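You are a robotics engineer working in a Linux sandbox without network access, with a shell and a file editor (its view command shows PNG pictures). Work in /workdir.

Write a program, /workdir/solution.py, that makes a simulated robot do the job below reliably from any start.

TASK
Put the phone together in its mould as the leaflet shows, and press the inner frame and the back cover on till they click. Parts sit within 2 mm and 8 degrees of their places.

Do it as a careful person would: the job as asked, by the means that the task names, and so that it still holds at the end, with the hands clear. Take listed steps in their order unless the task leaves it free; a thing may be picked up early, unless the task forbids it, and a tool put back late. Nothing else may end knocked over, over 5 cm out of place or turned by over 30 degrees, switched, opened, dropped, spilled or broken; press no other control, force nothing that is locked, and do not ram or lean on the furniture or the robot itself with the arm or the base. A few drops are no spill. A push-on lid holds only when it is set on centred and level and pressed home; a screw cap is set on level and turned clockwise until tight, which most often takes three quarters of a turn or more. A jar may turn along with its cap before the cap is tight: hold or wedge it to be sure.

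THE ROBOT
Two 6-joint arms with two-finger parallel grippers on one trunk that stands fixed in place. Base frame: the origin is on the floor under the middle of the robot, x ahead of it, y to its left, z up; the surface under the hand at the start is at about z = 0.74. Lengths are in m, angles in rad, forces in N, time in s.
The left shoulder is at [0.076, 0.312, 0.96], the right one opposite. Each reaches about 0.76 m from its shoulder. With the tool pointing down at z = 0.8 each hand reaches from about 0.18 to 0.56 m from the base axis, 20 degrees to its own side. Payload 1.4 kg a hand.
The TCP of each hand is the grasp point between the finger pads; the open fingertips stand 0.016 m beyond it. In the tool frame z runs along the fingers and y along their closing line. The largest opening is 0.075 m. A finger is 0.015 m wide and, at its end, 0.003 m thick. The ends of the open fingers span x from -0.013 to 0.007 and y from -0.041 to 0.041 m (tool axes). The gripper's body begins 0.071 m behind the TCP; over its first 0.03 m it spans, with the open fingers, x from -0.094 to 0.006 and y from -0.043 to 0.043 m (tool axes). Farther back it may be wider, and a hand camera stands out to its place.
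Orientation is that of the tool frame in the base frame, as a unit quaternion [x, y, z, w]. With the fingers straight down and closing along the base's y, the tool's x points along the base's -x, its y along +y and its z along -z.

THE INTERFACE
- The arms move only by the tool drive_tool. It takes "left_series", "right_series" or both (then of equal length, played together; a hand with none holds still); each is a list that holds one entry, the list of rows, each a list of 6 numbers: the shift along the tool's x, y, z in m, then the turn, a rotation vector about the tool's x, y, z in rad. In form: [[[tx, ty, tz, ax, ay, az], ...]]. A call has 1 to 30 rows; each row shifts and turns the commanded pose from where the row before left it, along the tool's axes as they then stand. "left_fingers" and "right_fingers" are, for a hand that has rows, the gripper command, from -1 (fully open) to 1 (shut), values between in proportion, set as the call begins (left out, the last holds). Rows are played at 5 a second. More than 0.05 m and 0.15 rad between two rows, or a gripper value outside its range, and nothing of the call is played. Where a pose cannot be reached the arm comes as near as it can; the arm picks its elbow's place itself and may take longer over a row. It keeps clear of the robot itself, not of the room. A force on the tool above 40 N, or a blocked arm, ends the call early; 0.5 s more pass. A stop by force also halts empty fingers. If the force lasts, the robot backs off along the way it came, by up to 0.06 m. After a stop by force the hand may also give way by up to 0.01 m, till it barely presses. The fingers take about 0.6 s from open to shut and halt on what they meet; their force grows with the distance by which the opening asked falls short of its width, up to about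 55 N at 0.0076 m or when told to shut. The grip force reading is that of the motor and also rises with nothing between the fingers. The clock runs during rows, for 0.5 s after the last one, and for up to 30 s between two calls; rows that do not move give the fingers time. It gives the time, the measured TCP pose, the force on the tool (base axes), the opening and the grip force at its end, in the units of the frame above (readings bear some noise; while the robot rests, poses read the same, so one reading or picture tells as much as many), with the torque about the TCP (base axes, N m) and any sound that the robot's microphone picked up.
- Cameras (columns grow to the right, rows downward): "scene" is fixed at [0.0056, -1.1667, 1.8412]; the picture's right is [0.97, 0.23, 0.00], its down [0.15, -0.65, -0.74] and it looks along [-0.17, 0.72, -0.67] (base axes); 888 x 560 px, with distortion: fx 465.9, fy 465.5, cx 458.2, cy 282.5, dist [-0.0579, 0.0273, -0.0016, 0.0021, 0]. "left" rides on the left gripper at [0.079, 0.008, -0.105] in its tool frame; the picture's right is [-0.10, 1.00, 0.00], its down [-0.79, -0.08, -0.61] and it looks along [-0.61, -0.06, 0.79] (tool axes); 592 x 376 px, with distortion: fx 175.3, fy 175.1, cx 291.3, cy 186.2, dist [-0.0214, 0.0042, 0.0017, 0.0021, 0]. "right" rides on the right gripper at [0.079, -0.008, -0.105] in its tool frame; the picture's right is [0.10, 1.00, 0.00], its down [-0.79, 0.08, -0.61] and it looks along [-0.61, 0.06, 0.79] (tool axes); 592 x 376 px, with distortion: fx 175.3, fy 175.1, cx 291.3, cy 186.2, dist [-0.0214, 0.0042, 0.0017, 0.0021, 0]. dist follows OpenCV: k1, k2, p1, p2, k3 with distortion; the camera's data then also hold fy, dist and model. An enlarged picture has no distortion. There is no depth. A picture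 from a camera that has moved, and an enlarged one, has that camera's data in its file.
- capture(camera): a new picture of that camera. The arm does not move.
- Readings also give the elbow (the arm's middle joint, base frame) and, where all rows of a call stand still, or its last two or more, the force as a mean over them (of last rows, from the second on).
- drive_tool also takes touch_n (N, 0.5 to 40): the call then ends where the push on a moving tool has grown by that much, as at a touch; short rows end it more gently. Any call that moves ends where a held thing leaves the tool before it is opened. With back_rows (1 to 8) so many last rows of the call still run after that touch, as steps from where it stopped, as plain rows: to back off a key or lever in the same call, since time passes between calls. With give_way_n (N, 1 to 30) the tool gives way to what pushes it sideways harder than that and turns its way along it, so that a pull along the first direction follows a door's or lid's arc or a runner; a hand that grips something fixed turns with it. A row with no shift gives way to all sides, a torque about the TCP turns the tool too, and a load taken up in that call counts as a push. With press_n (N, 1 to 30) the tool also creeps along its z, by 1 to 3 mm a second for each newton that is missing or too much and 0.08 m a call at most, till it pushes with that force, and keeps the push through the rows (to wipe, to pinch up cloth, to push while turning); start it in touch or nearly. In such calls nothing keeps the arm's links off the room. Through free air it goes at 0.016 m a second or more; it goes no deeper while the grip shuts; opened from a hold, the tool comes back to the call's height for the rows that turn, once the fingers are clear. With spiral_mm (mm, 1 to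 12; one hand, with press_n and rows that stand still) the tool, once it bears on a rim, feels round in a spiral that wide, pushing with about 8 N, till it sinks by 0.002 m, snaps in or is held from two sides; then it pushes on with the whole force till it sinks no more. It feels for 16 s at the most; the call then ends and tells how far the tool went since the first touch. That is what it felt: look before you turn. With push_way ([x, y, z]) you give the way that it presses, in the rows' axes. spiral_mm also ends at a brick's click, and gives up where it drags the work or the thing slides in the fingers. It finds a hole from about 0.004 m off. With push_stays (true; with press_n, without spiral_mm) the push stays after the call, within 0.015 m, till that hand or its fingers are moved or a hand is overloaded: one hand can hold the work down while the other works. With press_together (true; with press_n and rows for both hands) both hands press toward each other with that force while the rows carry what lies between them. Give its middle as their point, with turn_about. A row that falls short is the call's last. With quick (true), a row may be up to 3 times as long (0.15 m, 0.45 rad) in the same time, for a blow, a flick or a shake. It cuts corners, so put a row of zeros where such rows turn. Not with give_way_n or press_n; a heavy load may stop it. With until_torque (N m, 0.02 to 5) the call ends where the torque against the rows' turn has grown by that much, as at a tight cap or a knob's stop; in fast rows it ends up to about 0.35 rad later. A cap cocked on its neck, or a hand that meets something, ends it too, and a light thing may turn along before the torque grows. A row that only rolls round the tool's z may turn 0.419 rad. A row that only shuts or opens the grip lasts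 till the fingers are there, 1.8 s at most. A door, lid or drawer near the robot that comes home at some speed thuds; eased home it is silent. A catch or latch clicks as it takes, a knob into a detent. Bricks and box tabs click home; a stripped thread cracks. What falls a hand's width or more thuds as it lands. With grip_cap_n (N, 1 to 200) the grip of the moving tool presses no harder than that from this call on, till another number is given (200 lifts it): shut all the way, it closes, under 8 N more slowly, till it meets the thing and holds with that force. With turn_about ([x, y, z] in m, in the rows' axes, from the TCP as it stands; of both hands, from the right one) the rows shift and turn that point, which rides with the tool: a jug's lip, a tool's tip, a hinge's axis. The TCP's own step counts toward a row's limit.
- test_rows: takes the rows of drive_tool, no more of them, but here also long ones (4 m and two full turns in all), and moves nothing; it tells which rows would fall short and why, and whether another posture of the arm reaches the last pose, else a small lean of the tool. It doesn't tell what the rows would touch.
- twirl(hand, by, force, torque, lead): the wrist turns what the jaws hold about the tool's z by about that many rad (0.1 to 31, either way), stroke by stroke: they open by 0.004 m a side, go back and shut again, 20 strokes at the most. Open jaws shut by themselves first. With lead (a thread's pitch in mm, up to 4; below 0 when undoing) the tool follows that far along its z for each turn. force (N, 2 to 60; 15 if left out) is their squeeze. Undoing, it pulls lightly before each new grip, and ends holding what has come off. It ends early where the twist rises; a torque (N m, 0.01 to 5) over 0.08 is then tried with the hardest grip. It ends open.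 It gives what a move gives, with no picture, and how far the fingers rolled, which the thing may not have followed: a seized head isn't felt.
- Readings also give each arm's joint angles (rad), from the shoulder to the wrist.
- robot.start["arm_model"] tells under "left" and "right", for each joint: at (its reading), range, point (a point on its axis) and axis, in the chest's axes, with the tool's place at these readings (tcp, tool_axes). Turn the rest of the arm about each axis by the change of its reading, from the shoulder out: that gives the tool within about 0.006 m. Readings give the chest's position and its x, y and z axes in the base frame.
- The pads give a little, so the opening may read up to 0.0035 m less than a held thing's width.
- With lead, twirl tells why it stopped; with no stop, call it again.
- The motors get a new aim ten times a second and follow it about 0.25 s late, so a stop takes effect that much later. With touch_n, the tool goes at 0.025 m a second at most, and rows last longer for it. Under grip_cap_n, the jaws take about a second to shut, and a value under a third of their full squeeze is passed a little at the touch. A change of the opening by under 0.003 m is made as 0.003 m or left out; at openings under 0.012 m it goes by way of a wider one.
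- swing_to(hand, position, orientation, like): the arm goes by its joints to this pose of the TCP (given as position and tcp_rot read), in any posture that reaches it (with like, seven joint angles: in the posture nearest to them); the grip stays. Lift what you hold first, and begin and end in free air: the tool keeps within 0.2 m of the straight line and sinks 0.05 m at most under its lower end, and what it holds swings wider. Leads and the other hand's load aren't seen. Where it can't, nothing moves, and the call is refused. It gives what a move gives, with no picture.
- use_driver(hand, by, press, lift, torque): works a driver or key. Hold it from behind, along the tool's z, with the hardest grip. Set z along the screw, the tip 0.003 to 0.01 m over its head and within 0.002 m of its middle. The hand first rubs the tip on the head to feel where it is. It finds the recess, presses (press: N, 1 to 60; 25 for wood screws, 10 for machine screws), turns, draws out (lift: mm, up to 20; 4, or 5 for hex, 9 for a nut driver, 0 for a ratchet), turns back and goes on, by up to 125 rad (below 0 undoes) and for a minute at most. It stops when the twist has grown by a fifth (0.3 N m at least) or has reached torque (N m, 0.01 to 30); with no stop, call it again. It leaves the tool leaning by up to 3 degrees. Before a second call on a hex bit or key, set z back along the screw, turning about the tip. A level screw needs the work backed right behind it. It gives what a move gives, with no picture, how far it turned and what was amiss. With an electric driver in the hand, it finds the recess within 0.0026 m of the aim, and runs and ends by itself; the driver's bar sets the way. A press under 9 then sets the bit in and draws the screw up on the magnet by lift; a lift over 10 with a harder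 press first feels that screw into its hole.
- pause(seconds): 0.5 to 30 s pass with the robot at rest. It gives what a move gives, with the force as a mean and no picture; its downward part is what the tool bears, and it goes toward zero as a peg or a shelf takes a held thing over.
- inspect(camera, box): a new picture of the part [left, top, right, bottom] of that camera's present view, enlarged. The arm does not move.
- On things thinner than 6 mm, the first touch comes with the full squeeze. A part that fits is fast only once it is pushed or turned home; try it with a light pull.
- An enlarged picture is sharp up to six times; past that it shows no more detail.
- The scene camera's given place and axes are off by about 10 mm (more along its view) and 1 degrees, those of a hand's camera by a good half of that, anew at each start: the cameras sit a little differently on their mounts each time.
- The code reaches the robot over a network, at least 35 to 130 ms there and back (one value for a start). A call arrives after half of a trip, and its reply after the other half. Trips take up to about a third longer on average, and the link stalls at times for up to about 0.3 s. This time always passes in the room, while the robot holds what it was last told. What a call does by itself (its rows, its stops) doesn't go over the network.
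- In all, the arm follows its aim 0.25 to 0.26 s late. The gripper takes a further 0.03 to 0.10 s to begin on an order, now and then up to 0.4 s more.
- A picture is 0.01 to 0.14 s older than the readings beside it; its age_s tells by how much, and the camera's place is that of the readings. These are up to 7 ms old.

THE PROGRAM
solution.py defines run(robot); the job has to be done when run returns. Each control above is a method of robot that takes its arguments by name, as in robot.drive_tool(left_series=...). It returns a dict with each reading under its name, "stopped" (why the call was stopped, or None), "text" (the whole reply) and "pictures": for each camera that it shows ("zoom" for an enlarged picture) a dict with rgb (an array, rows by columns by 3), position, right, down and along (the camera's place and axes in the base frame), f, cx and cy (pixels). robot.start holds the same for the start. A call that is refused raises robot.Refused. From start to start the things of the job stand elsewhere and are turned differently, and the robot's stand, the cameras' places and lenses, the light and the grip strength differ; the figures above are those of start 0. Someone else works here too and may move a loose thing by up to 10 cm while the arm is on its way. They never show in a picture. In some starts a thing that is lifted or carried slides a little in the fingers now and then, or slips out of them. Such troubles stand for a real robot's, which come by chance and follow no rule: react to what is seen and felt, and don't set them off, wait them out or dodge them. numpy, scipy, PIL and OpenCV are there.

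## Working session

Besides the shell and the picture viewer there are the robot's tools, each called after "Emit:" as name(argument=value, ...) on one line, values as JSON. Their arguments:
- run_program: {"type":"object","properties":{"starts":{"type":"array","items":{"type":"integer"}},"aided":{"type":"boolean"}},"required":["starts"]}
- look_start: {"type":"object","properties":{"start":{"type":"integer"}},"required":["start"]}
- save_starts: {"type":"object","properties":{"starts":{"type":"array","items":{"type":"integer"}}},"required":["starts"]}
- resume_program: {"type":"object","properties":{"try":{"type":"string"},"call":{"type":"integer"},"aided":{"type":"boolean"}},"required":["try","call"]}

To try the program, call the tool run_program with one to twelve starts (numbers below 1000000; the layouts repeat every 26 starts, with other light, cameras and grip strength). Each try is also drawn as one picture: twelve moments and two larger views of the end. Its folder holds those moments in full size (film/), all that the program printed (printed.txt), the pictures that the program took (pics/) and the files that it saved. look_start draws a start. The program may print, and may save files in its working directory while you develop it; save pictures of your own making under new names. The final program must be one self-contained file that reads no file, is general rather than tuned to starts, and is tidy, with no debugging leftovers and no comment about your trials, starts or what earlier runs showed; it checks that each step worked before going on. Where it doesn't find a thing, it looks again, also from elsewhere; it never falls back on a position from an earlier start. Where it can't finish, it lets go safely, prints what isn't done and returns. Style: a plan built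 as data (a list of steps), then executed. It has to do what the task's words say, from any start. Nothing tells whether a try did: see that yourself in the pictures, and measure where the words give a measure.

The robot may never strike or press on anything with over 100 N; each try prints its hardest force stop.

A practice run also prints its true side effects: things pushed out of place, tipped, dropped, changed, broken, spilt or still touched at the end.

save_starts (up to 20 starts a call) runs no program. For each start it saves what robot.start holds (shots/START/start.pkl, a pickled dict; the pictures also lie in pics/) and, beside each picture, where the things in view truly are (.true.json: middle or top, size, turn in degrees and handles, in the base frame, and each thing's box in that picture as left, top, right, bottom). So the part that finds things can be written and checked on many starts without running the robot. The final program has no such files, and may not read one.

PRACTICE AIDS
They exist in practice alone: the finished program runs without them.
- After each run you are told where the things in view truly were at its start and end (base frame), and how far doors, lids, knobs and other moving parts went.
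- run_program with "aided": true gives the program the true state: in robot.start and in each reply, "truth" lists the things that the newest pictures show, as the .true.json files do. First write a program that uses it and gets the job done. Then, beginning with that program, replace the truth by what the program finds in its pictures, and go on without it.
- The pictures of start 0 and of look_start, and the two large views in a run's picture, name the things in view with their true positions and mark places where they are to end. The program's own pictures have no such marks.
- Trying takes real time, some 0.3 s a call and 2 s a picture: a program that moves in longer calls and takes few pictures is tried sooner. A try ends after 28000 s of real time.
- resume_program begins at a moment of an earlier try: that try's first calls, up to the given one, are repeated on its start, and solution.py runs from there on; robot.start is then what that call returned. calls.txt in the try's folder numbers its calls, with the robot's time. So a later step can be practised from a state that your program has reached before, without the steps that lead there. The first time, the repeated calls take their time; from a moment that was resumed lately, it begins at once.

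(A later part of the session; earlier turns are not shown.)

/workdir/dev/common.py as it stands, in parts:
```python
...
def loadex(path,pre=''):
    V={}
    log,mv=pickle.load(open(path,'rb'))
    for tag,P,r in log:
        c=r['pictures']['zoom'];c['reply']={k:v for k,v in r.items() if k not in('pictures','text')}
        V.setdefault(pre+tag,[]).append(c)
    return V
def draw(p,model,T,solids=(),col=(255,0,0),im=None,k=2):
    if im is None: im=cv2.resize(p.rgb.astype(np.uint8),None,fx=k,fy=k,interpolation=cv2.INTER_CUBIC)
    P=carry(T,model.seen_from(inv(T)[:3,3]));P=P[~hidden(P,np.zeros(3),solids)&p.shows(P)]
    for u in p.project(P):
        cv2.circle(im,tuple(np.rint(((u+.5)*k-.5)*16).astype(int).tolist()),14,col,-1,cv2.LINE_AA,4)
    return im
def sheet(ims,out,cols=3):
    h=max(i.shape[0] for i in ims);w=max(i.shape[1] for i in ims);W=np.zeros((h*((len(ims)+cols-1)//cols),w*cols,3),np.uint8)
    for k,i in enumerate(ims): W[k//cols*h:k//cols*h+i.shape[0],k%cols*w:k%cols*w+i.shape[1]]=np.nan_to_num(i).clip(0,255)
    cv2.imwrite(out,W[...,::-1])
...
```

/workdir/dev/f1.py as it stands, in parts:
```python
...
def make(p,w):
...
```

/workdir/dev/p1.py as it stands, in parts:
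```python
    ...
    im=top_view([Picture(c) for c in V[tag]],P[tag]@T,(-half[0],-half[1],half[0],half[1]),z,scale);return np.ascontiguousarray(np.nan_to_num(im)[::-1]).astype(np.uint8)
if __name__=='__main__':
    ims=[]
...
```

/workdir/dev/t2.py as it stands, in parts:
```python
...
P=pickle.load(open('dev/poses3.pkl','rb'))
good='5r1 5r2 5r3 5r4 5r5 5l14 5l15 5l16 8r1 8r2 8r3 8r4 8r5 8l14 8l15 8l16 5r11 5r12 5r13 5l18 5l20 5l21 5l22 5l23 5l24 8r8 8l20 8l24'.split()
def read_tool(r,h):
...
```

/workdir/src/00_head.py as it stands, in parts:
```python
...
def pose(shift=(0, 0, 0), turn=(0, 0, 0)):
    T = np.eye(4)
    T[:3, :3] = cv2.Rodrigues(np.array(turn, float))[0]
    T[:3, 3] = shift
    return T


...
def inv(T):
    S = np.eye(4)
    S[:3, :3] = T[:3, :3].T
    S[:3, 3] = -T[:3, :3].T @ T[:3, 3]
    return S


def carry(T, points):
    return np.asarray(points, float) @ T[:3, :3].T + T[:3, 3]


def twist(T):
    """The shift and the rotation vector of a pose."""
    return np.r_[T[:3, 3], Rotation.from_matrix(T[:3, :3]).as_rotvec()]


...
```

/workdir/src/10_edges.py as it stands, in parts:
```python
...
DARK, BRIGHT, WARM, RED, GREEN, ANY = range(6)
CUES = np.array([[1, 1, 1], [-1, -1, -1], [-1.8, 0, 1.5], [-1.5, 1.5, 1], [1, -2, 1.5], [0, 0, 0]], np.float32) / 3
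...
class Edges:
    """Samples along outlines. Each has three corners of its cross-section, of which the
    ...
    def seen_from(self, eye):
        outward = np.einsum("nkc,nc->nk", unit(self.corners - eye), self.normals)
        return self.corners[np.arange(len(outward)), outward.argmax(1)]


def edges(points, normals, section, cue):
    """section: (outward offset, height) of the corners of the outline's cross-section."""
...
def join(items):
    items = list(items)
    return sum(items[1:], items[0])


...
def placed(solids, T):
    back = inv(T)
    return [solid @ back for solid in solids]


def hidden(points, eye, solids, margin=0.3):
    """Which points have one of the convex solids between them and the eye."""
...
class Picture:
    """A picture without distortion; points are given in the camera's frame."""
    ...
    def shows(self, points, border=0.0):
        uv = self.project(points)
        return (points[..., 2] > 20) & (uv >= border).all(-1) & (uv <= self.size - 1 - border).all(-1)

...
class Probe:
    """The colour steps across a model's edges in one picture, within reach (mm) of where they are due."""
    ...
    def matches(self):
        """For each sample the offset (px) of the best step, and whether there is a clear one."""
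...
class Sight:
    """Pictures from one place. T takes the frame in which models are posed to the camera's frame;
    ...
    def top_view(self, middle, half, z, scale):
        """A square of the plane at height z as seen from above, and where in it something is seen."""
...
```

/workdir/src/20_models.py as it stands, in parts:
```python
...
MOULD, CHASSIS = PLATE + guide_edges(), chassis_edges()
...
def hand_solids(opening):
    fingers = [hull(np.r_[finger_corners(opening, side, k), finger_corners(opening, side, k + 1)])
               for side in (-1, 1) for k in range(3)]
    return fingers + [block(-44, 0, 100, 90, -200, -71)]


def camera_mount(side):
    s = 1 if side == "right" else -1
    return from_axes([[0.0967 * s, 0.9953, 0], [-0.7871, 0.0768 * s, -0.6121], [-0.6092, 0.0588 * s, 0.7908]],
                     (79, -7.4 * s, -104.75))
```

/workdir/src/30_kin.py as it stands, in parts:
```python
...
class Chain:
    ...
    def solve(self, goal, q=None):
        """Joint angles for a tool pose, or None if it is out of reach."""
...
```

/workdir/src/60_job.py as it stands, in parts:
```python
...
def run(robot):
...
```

Emit:
run_program(starts=[5])

```text
start 5: the program ran to its end; ended at 136 s after 137 calls; force stops 0; side effects: none; picture: runs/014_start5/film.png
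truly, at the start (base frame, m): green logic board middle [0.338, -0.165, 0.752], turned -87.0 degrees; yellow charging board middle [0.338, 0.125, 0.752], turned -94.0 degrees; large rear camera middle [0.398, -0.155, 0.753], turned -84.0 degrees; small rear camera middle [0.398, -0.215, 0.753], turned -92.0 degrees; tiny selfie camera middle [0.353, -0.22, 0.752], turned -87.0 degrees; earpiece middle [0.313, -0.22, 0.752], turned -94.0 degrees; loudspeaker middle [0.338, 0.185, 0.752], turned -84.0 degrees; vibration motor middle [0.398, 0.125, 0.752], turned -92.0 degrees; slim battery middle [0.501, -0.015, 0.752], turned -87.0 degrees; dark blue inner frame middle [0.498, 0.133, 0.752], turned -90.0 degrees; orange back cover middle [0.498, -0.163, 0.752], turned -90.0 degrees; stripped phone chassis middle [0.393, -0.015, 0.755], turned -90.0 degrees; aluminium phone mould middle [0.393, -0.015, 0.753], turned -90.0 degrees; blue parts mat middle [0.413, -0.015, 0.745], turned -90.0 degrees; phone leaflet middle [0.673, 0.044, 0.873], turned -91.0 degrees
truly, at the end (base frame, m): green logic board middle [0.384, -0.058, 0.758], turned -89.0 degrees; yellow charging board middle [0.338, 0.125, 0.752], turned -94.0 degrees; large rear camera middle [0.416, -0.078, 0.758], turned -89.0 degrees; small rear camera middle [0.398, -0.215, 0.753], turned -92.0 degrees; tiny selfie camera middle [0.353, -0.22, 0.752], turned -87.0 degrees; earpiece middle [0.313, -0.22, 0.752], turned -94.0 degrees; loudspeaker middle [0.338, 0.185, 0.752], turned -84.0 degrees; vibration motor middle [0.398, 0.125, 0.752], turned -92.0 degrees; slim battery middle [0.501, -0.015, 0.752], turned -87.0 degrees; dark blue inner frame middle [0.498, 0.133, 0.752], turned -90.0 degrees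; orange back cover middle [0.498, -0.163, 0.752], turned -90.0 degrees; stripped phone chassis middle [0.394, -0.015, 0.755], turned -89.0 degrees; aluminium phone mould middle [0.394, -0.015, 0.753], turned -89.0 degrees; blue parts mat middle [0.413, -0.015, 0.745], turned -90.0 degrees; phone leaflet middle [0.673, 0.044, 0.873], turned -91.0 degrees
Traceback (most recent call last):
  File "solution.py", line 1114, in run
    sight = bench.look(bench.box(part, bench.where[part], 3))
  File "solution.py", line 987, in look
    raise Trouble("the mould was not made out")
<run_path>.Trouble: the mould was not made out
```

```bash
cd /workdir && ls runs/014_start5 && cut -c1-260 runs/014_start5/log.txt; wc -l src/*
```

```text
calls.txt
film
film.png
log.txt
looks.pkl
pics
printed.txt
solution.py
acquire right True [0.11 -3.63 1.21 0.23 0.08 0.26] ((0.92 1023) (0.54 602)) [-15.34 -1.66 2.60 1.83 -0.70 0.48]
  look0 r t=17 0.95 1055 tip [ 18.54 -11.36 146.38] surprise [ 0.67 -1.75  0.4 ] sd [1.  1.2 0.9]
acquire left True [-1.96 5.70 3.00 0.55 -0.01 0.59] ((0.97 1077) (0.54 603)) [6.90 5.32 0.55 -1.44 0.74 -3.61]
  look1 l t=33 0.95 1047 tip [-136.     22.57  150.96] surprise [2.27 1.06 1.95] sd [2.9 7.1 1. ]
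  look2 r t=42 0.96 1059 tip [134.28  28.63 151.92] surprise [-4.37  6.46  1.91] sd [1.6 5.4 1.1]
logic board ((0.66 150.00 -54.84 2.32) (0.41 41.25 31.57 2.32) (0.40 -109.69 90.16 -0.54))
charging board ((0.73 -139.78 -55.48 -3.41) (0.72 -140.22 -54.91 -0.54) (0.47 24.44 92.62 5.19))
large camera ((0.72 140.00 5.00 6.99) (0.72 140.00 5.00 6.99) (0.46 -77.22 -23.33 6.99))
small camera ((0.71 200.00 5.00 -5.40) (0.61 138.89 5.56 1.20) (0.51 211.67 125.56 -12.00))
earpiece ((0.52 -50.00 -3.89 -0.21) (0.51 -2.22 90.56 -0.21) (0.51 76.11 -23.89 -0.21))
selfie camera ((0.67 200.00 5.56 -12.00) (0.65 -140.00 5.00 15.96) (0.64 -140.00 5.00 15.96))
motor ((0.80 -140.56 5.00 0.00) (0.80 -140.56 5.00 0.00) (0.49 200.00 5.56 0.00))
loudspeaker ((0.78 -200.56 -55.00 4.36) (0.50 140.00 5.56 4.36) (0.50 62.22 21.67 1.09))
battery ((0.56 0.41 104.71 -0.54) (0.56 1.04 104.71 -0.54) (0.35 186.92 94.53 -0.54))
inner frame ((0.72 -150.00 104.00 1.05) (0.52 -138.00 104.00 1.05) (0.49 -42.00 104.00 5.39))
back cover ((0.80 148.00 104.00 -1.13) (0.61 142.00 104.00 -1.13) (0.48 -150.00 106.00 1.05))
PICK logic board
  look3 r t=64 0.74 702 tip [151.81 -53.34  16.95] surprise [ 2.37  1.39 -0.73] sd [1.4 2.6 1.9]
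  part 0.95 191 [149.93 -54.83 -3.21 -0.10 -0.02 2.86]
  went [0.64 0.34 1.00 0.05 -0.11 0.26]
  settled True 0.00 [0.64 0.34 1.00 0.05 -0.11 0.26] ((-0.61 -0.97 -0.65 -0.67 -0.43 -0.25) (0.41 0.73 0.45 0.75 0.63 0.33))
  look4 r t=66 0.73 625 tip [149.38 -56.26   4.26] surprise [-0.92 -0.8  -0.34] sd [0.5 0.8 0.7]
  part 0.93 186 [149.91 -54.77 -3.24 -0.08 -0.04 2.83]
  went [2.21 0.49 0.41 0.16 -0.39 0.05]
  settled True 3.50 [-0.78 -0.15 -0.05 0.04 -0.05 0.06] ((-0.64 -0.97 -0.45 -0.79 -0.43 -0.34) (0.41 0.70 0.22 0.75 0.63 0.35))
  look5 r t=70 0.72 623 tip [150.04 -53.35  -1.09] surprise [0.31 0.65 0.26] sd [0.5 0.7 0.6]
  part 0.95 190 [149.93 -54.74 -3.09 -0.08 0.00 2.93]
  went [-1.38 0.18 -0.31 -0.13 0.08 0.38]
  settled True 1.30 [0.18 -0.06 -0.13 0.42 0.11 -0.10] ((-0.64 -0.97 -0.45 -0.79 -0.43 -0.34) (0.41 0.70 0.22 0.75 0.65 0.35))
  look6 r t=72 0.73 622 tip [150.48 -54.48  -1.45] surprise [ 0.6   0.45 -0.18] sd [0.5 0.6 0.5]
  part 0.90 180 [149.89 -54.81 -3.20 -0.02 -0.03 2.85]
  before closing [0.31 -0.61 -0.05 -0.45 -0.12 0.05]
  width 16.50 57.30
  look7 r t=73 0.72 703 tip [150.65 -54.25  -0.88] surprise [-0.6  -0.43 -0.01] sd [0.4 0.5 0.4]
  gripped 0.40 55 [148.39 -54.10 -2.99 0.06 -0.42 4.98] [-0.35 -2.25 0.49 -0.05 -0.14 -1.96]
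  look8 r t=75 0.73 734 tip [150.3  -53.04  20.1 ] surprise [-0.38 -0.4   0.12] sd [0.6 0.9 0.8]
  held 0.43 67 moved [-2.11 -0.21 0.00 -0.01 -0.08 1.00] to seat [100.95 -42.27 15.99 0.30 -0.38 6.01] 16.50
  look9 r t=81 0.83 689 tip [ 47.6  -10.76  19.13] surprise [ 0.64 -0.69 -1.65] sd [1.3 1.7 1.7]
  held 0.50 68 moved [0.68 -0.08 0.00 0.08 -0.02 0.55] to seat [1.03 0.51 15.04 0.14 -0.26 0.63] 16.50
  went [0.29 -0.74 -0.84 0.06 0.12 0.16]
  settled True 3.50 [-0.13 0.20 0.12 -0.05 -0.07 0.16] ((-0.64 -1.02 -0.46 -0.93 -0.31 -0.34) (0.49 0.72 0.67 0.85 0.70 0.27))
  look10 r t=86 0.79 676 tip [ 48.47 -10.54   8.27] surprise [ 1.09  1.01 -0.19] sd [0.6 0.7 0.6]
  held 0.48 66 moved [0.55 -0.05 0.00 0.05 -0.00 0.43] to seat [1.78 0.78 4.18 0.23 -0.05 0.19] 16.50
  went [-1.23 -0.82 0.32 -0.18 0.05 0.24]
  settled True 2.60 [-0.10 -0.19 -0.03 0.06 -0.26 -0.11] ((-0.64 -1.02 -0.46 -0.93 -0.39 -0.45) (0.49 0.72 0.67 0.85 0.70 0.27))
  look11 r t=88 0.79 681 tip [ 47.43 -11.08   8.89] surprise [0.07 0.08 0.27] sd [0.4 0.5 0.4]
  held 0.50 68 moved [1.47 -0.07 0.00 0.04 -0.02 0.55] to seat [1.64 0.20 4.80 -0.00 0.28 0.58] 16.50
  look12 r t=91 0.79 662 tip [ 47.6  -11.24   7.25] surprise [-0.45 -0.1   0.24] sd [0.5 0.5 0.4]
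  held 0.53 72 moved [1.37 -0.02 0.00 0.06 0.01 0.53] to seat [1.70 0.09 3.17 0.14 0.42 0.66] 16.50
  look13 r t=92 0.78 636 tip [ 47.6  -11.25   7.21] surprise [0.11 0.1  0.06] sd [0.4 0.4 0.4]
  released 0.65 117 [-2.92 1.07 0.01 0.25 0.27 0.20]
  look14 r t=94 0.77 714 tip [ 48.23 -12.06  23.03] surprise [ 0.07 -0.67 -0.52] sd [0.6 0.7 0.7]
  released 0.62 119 [-2.90 1.00 0.01 -0.03 0.23 0.15]
PICK large camera
  look15 r t=103 0.48 194 tip [140.23   7.05  22.03] surprise [-1.07  1.55  1.89] sd [1.5 2.  1.7]
  part 1.00 84 [140.13 5.28 -3.02 0.01 -0.01 6.59]
  went [-0.62 -0.82 0.86 -0.15 0.17 -0.32]
  settled True 0.00 [-0.62 -0.82 0.86 -0.15 0.17 -0.32] ((-0.56 -1.04 -0.59 -0.80 -0.42 -0.38) (0.47 0.89 0.18 0.94 0.48 0.41))
  look16 r t=105 0.47 156 tip [140.67   4.9    4.42] surprise [ 1.07  0.51 -0.72] sd [0.7 0.7 0.8]
  part 0.96 81 [140.13 5.22 -3.02 0.02 -0.02 6.57]
  went [-0.17 0.14 -0.33 0.01 0.07 0.01]
  settled True 0.00 [-0.17 0.14 -0.33 0.01 0.07 0.01] ((-0.56 -1.04 -0.59 -0.82 -0.42 -0.38) (0.48 0.92 0.20 0.94 0.51 0.41))
  look17 r t=106 0.50 137 tip [140.25   5.42  -0.67] surprise [0.31 0.08 0.  ] sd [0.6 0.6 0.6]
  part 0.90 76 [139.92 5.26 -3.03 0.02 -0.02 6.35]
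  before closing [-0.35 -0.13 0.33 0.03 -0.05 0.21]
  width 13.80 57.20
  look18 r t=108 0.46 92 tip [139.82   5.24  -1.18] surprise [-0.52 -0.11 -0.41] sd [0.5 0.4 0.4]
  gripped 0.98 58 [139.19 5.14 -2.97 -0.09 0.20 5.42] [-0.63 -0.03 -0.21 -0.01 0.08 1.15]
  look19 r t=110 0.59 167 tip [139.74   4.47  20.76] surprise [-0.19 -0.36  0.24] sd [0.7 0.8 0.8]
  held 0.98 58 moved [0.03 -0.01 0.00 -0.00 0.02 -0.05] to seat [75.64 -16.64 16.97 -0.20 0.04 5.38] 13.80
  look20 r t=115 0.89 429 tip [63.59 22.51 21.67] surprise [ 1.7  -0.29 -1.35] sd [1.2 1.4 1.3]
  held 1.00 59 moved [0.03 -0.02 0.00 -0.00 0.01 -0.04] to seat [-0.52 1.46 17.88 0.17 0.46 -0.20] 13.80
  went [0.16 -0.30 -0.05 -0.13 -0.05 0.34]
  settled True 0.00 [0.16 -0.30 -0.05 -0.13 -0.05 0.34] ((-0.56 -1.10 -0.49 -0.74 -0.43 -0.38) (0.41 1.06 0.31 0.85 0.41 0.29))
  look21 r t=117 0.90 420 tip [63.12 21.02  8.4 ] surprise [-0.85 -0.3   0.06] sd [0.6 0.6 0.6]
  held 0.93 55 moved [0.02 -0.01 0.00 -0.00 0.04 0.05] to seat [-0.99 -0.02 4.61 0.07 0.22 -0.17] 13.80
  went [1.01 0.01 -0.11 -0.08 -0.19 0.23]
  settled True 7.10 [0.30 0.13 -0.04 -0.16 0.08 0.06] ((-0.56 -1.10 -0.49 -0.88 -0.43 -0.44) (0.41 1.06 0.31 0.66 0.48 0.32))
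  look22 r t=124 0.89 413 tip [63.7  21.33  8.54] surprise [-0.12  0.43  0.21] sd [0.4 0.4 0.4]
  held 0.97 57 moved [0.02 -0.02 0.00 0.01 0.03 0.16] to seat [-0.40 0.28 4.75 0.19 -0.02 0.06] 13.80
  look23 r t=127 0.86 403 tip [63.07 22.17  4.58] surprise [-0.21  0.16 -0.24] sd [0.5 0.5 0.5]
  held 1.00 59 moved [0.04 -0.02 0.00 0.00 0.01 0.08] to seat [-1.02 1.13 0.79 0.33 0.23 -0.08] 13.80
  look24 r t=128 0.43 233 tip [62.64 20.31  4.53] surprise [-0.3  -1.79 -0.04] sd [0.4 0.5 0.4]
  released 0.80 67 [-0.32 0.16 -0.00 0.05 0.03 0.81]
  look25 r t=130 0.65 392 tip [62.71 20.75 25.31] surprise [ 0.29 -0.72  0.24] sd [0.6 0.7 0.7]
  released 0.87 73 [-0.05 0.17 -0.01 0.03 0.03 0.39]
PICK selfie camera
  look26 r t=136 0.28 60 tip [199.82   2.44  17.76] surprise [-1.68 -0.01  1.21] sd [1.2 1.9 1.4]
Traceback (most recent call last):
  File "solution.py", line 1114, in run
    sight = bench.look(bench.box(part, bench.where[part], 3))
  File "solution.py", line 987, in look
    raise Trouble("the mould was not made out")
<run_path>.Trouble: the mould was not made out

   72 src/00_head.py
  328 src/10_edges.py
  170 src/20_models.py
  111 src/30_kin.py
  200 src/40_arm.py
  195 src/50_bench.py
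   88 src/60_job.py
   43 src/90_dev.py
 1207 total
```

View /workdir/runs/014_start5/film.png

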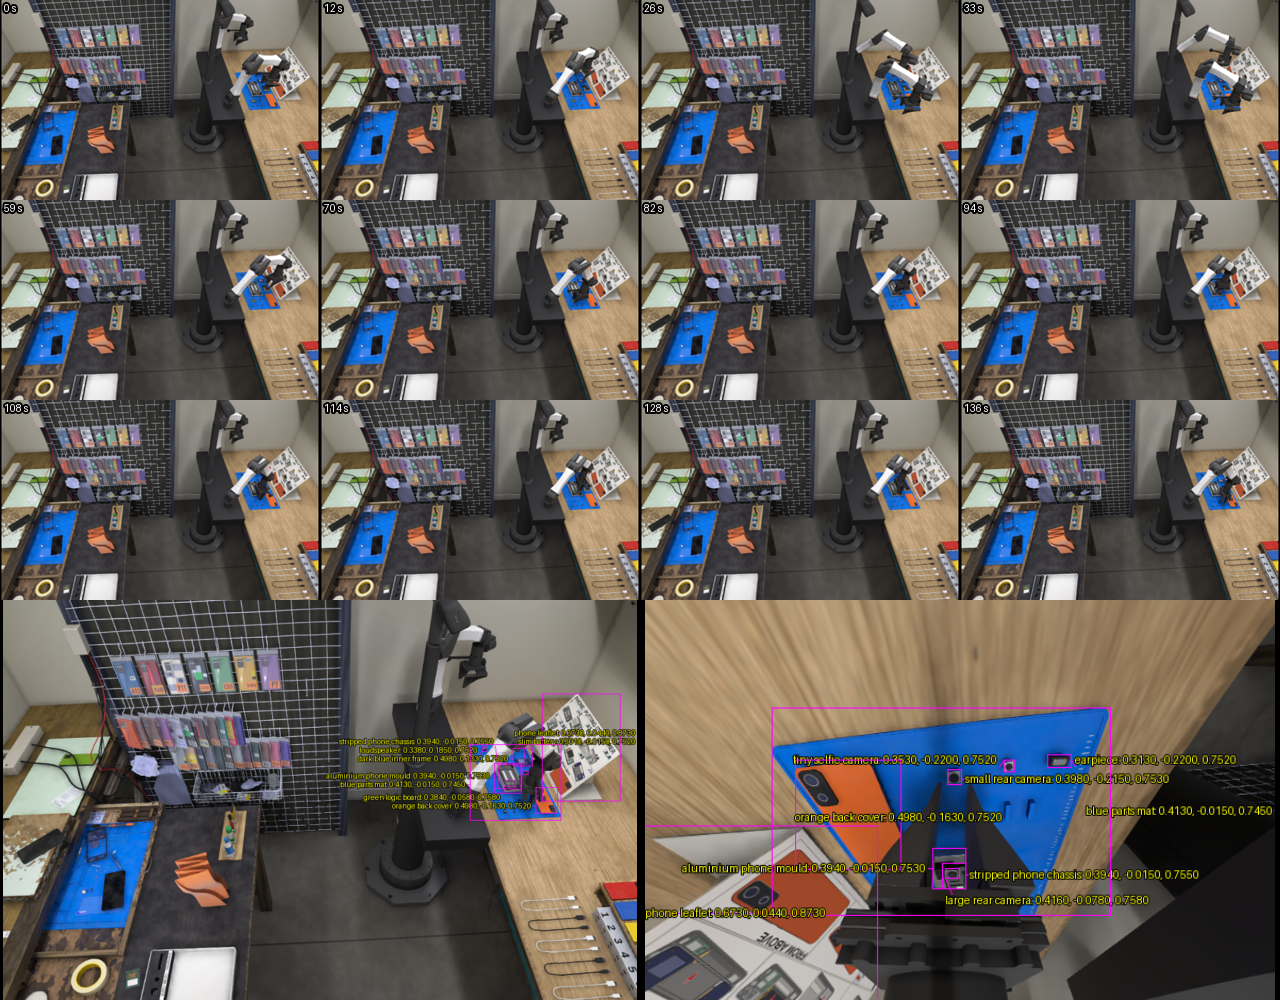

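```bash
cd /workdir && cat > dev/v.py <<'E'
"""v.py run k1 k2 ... : close-ups of looks (km = mould picture, kN.i picture i)"""
from common import *
def load(run):
    L=pickle.load(open(glob.glob(f'runs/{run}*/looks.pkl')[0] if not run.endswith('pkl') else run,'rb'))
    return L
def pics(l): return [Picture(dict(p,rgb=cv2.imdecode(p['png'],1))) for p in l['pictures']]
if __name__=='__main__':
    L=load(sys.argv[1]);ims=[];plain='-p' in sys.argv;K=2 if '-2' in sys.argv else 1
    for a in [a for a in sys.argv[2:] if a[0]!='-']:
        k,_,i=a.partition('.');l=L[int(k)];p=pics(l)[int(i or -1)]
        im=cv2.resize(p.rgb.astype(np.uint8),None,fx=K,fy=K,interpolation=cv2.INTER_CUBIC)
        if not plain:
            if i=='0': draw(p,Edges(**l['model']) if 'model' in l else MOULD+CHASSIS,l['T']@l['found']['T'],l['solids'],(0,255,0),im,K)
            for q in l['parts']: draw(p,Edges(**q['model']),q['eye']@q['found']['T'],(),(255,0,0),im,K)
        cv2.putText(im,a,(3,16),0,.6,(255,255,0),2);ims.append(im)
    sheet(ims,'pics/a.png',3 if K==1 else 2)
E
python3 dev/v.py 014 6 7 11 12 14 18 23 24 25 -p
```

```text
(no output)
```

View /workdir/pics/a.png

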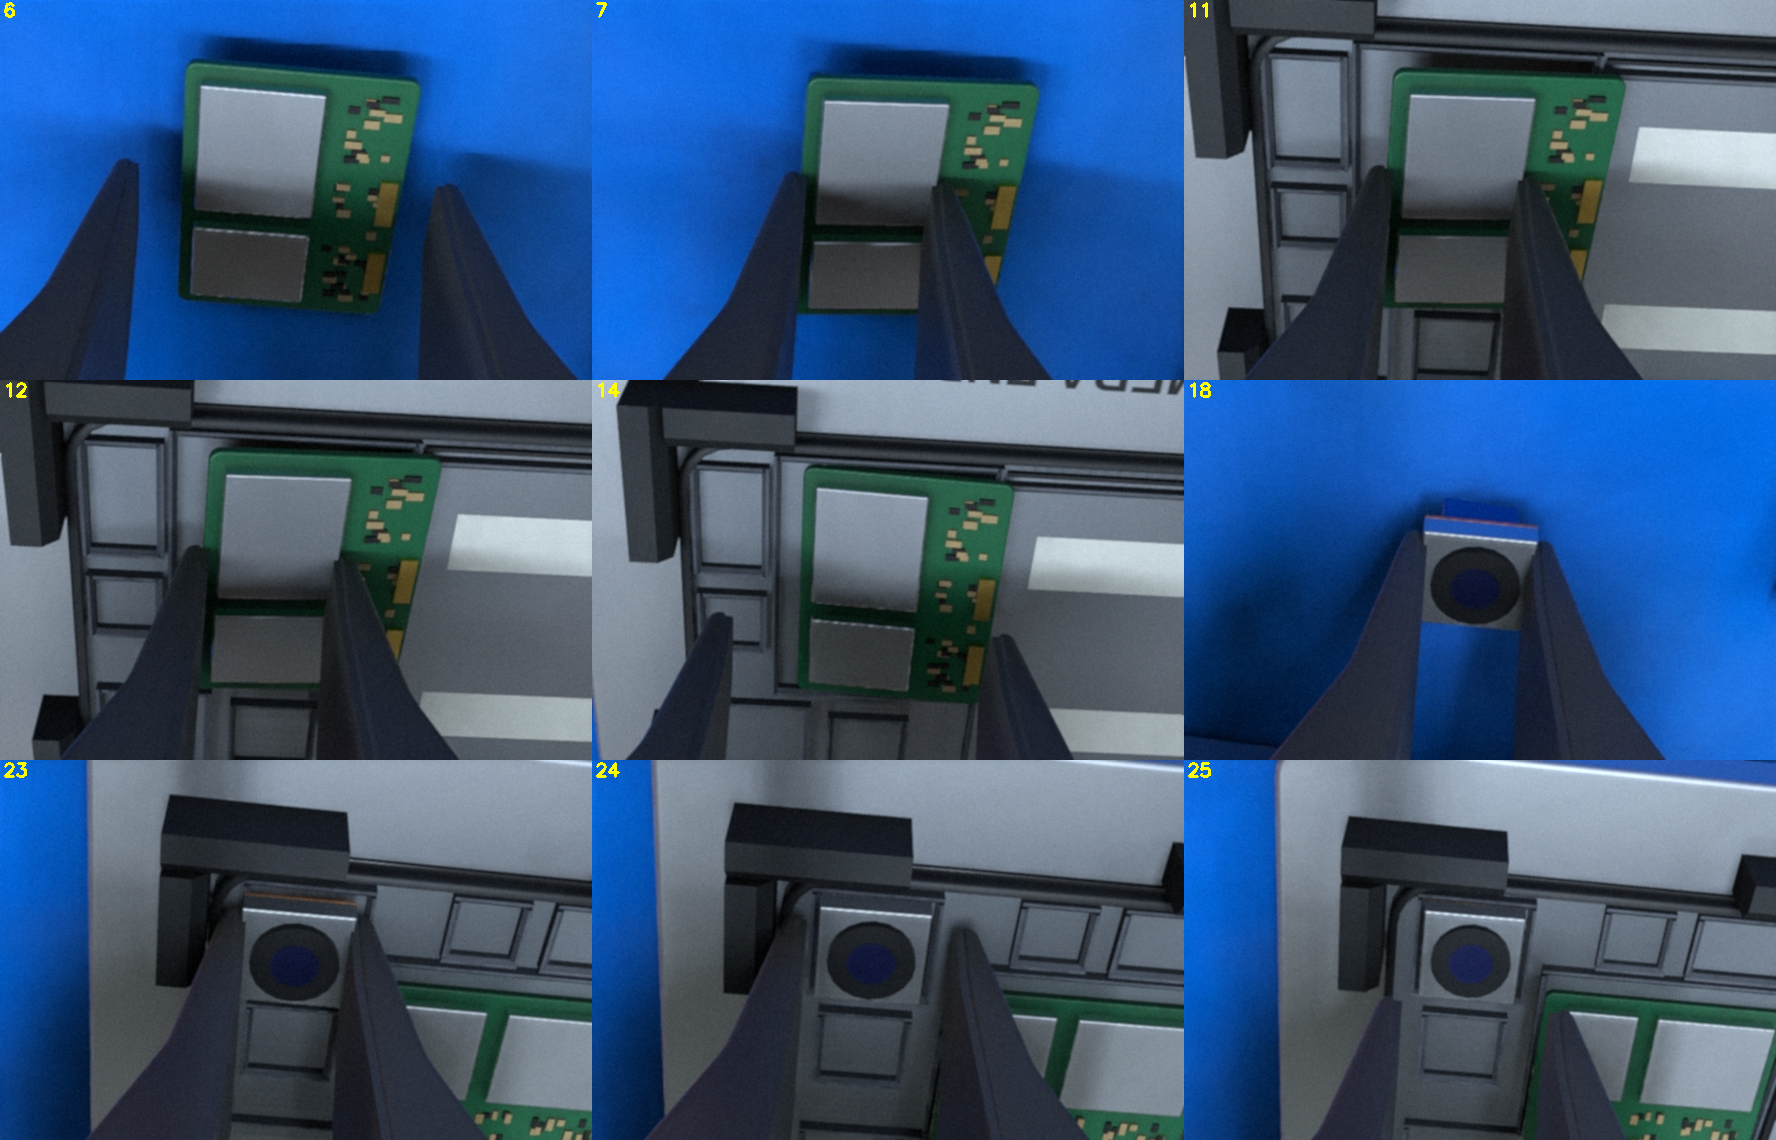

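```bash
cd /workdir && cat > dev/refine.py <<'E'
from common import *
def refine(make,p0,sig,groups,reaches,verbose=True):
    """groups: dict(T,doubt,views=[(sight,arg)]); make(p,arg)->Edges with constant count; T in the sights' frame"""
    names=list(p0);p=np.array([p0[k] for k in names],float);pp=p.copy();sg=np.array([sig.get(k,2.0) for k in names]);n=len(p)
    for g in groups: g.setdefault('prior',g['T'].copy())
    mk=lambda p,a:make(dict(zip(names,p)),a)
    for reach in reaches:
        A=[];b=[];sc=[];own=[]
        for gi,g in enumerate(groups):
            for S,arg in g['views']:
                T=S.T@g['T'];eye=inv(T)[:3,3]
                m=mk(p,arg);P=m.seen_from(eye);free=~hidden(carry(T,P),np.zeros(3),S.solids)
                dP=np.array([(mk(p+1e-3*e,arg).seen_from(eye)-P)/1e-3 for e in np.eye(n)]).clip(-100,100)
                for pic in sorted(S.pictures,key=lambda q:-q.f):
                    ins=free&pic.shows(carry(T,P),4)
                    if not ins.any(): continue
                    free&=~ins
                    pr=Probe(pic,P[ins],m[ins],T,reach)
                    off,ok=pr.matches();Sl=pr.slopes;J=np.zeros((len(off),n+6*len(groups)))
                    J[:,:n]=np.einsum('pnc,nc->np',dP[:,ins],Sl[:,:3]);J[:,n+6*gi:n+6*gi+6]=Sl
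                    A.append(J[ok]);b.append(off[ok]);sc.append(pr.scale[ok]);own.append(ok)
        A=np.concatenate(A);b=np.concatenate(b);sc=np.concatenate(sc)
        K=1/np.r_[sg,np.concatenate([g['doubt'] for g in groups])]**2
        st=np.r_[p-pp,np.concatenate([twist(inv(g['prior'])@g['T']) for g in groups])];x=np.zeros(len(K))
        for w in (reach,reach/2,reach/3,reach/4):
            W=1/(1+((b-A@x)/np.maximum(w*sc,.5))**2)**2/np.hypot(.3,.05*sc)**2
            N=A.T@(A*W[:,None])+np.diag(K);x=np.linalg.solve(N,A.T@(W*b)-K*st)
        p+=x[:n]
        for gi,g in enumerate(groups): g['T']=g['T']@pose(x[n+6*gi:n+6*gi+3],x[n+6*gi+3:n+6*gi+6])
    sd=np.sqrt(np.diag(np.linalg.inv(N)))
    if verbose: print(' '.join(f'{k}={v:.2f}({s*100:.0f})' for k,v,s in zip(names,p,sd)),'| med miss mm %.3f'%np.median(abs(b-A@x)/sc),'clear %.2f'%np.concatenate(own).mean())
    return dict(zip(names,p))
E
cat > dev/m1.py <<'E'
from v import *
L=load('014');V={**loadex('runs/008_start5/ex.pkl','5'),**loadex('runs/008_start8/ex.pkl','8')};P=pickle.load(open('dev/poses4.pkl','rb'))
ims=[]
l=L[2];S=Sight(pics(l),l['T']@l['found']['T'],[])
for c in((230,-105),(230,140),(130,-105)):
    v,seen=S.top_view(np.array(c,float),200,-10,6);ims.append(v[::-1])
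for t,c in(('5r11',(230,-105)),('5r13',(230,140)),('8l21',(-230,-105))):
    S=Sight([Picture(x) for x in V[t]],P[t],[]);v,seen=S.top_view(np.array(c,float),200,-10,6);ims.append(v[::-1])
sheet(ims,'pics/a.png',3)
E
python3 dev/m1.py
```

```text
(no output)
```

View /workdir/pics/a.png

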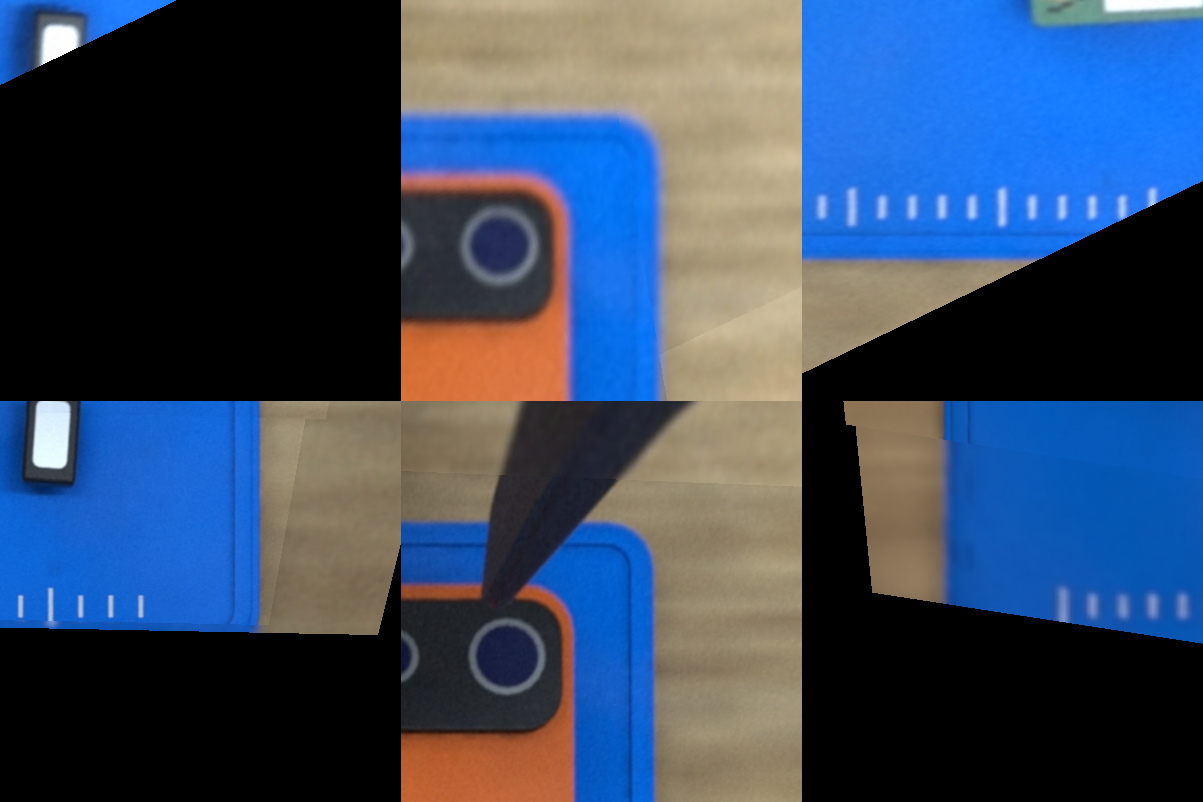

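```bash
cd /workdir && cat > dev/m2.py <<'E'
from v import *
from refine import refine
L=load('014');V={**loadex('runs/008_start5/ex.pkl','5'),**loadex('runs/008_start8/ex.pkl','8')};P=pickle.load(open('dev/poses4.pkl','rb'))
views=[(Sight(pics(l),l['T']@l['found']['T'],l['solids']),0) for l in L[:3]]
good='5r1 5r2 5r3 5r4 5r5 5l14 5l15 5l16 8r1 8r2 8r3 8r4 8r5 8l14 8l15 8l16 5r11 5r12 5r13 5l18 5l20 5l21 5l22 5l23 5l24'.split()
for t in good: views.append((Sight([Picture(x) for x in V[t]],P[t],placed(hand_solids(75),inv(camera_mount('right' if t[1]=='r' else 'left')))),0))
def make(p,_):
    out=[]
    for n,a,b in(((0,1),(-230,20+p['h']/2),(230,20+p['h']/2)),((0,-1),(-230,20-p['h']/2),(230,20-p['h']/2)),((1,0),(p['w']/2,-105),(p['w']/2,145)),((-1,0),(-p['w']/2,-105),(-p['w']/2,145))):
        out.append(edges(np.linspace(a,b,100),np.tile(n,(100,1)),[(0,p['z0']),(0,p['z1'])],COOL))
    return join(out)
import common
common.CUES=np.r_[CUES,-CUES[WARM][None]];COOL=6
g=[dict(T=np.eye(4),doubt=[.01]*3+[1e-5]*3,views=views)]
p=refine(make,dict(w=480,h=270,z0=-13,z1=-9.5),{},g,(2,1.5,1,.7))
def ticks(p,_):
    x=np.arange(-220,221,5.);out=[]
    for s in(-1,1):
        out.append(edges(np.c_[x*p['s']+p['x']+s*p['t']/2,np.full(len(x),-106.2)],np.tile((s,0),(len(x),1)),[(0,p['z'])],BRIGHT))
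        out.append(edges(np.c_[x,np.full(len(x),p['y']+s*p['l']/2)][x%25!=5],np.tile((0,s),(len(x),1))[x%25!=5],[(0,p['z'])],BRIGHT))
    return join(out)
refine(ticks,dict(s=1,x=0,t=1,z=-10,y=-106.2,l=3.6),dict(s=.01),g,(1.2,1,.7,.5))
E
python3 dev/m2.py
```

```text
w=480.16(2) h=270.25(2) z0=-13.64(54) z1=-11.15(2) | med miss mm 0.187 clear 0.91
s=1.00(0) x=-0.01(1) t=1.32(1) z=-10.19(2) y=-106.07(1) l=3.82(1) | med miss mm 0.151 clear 0.95
```

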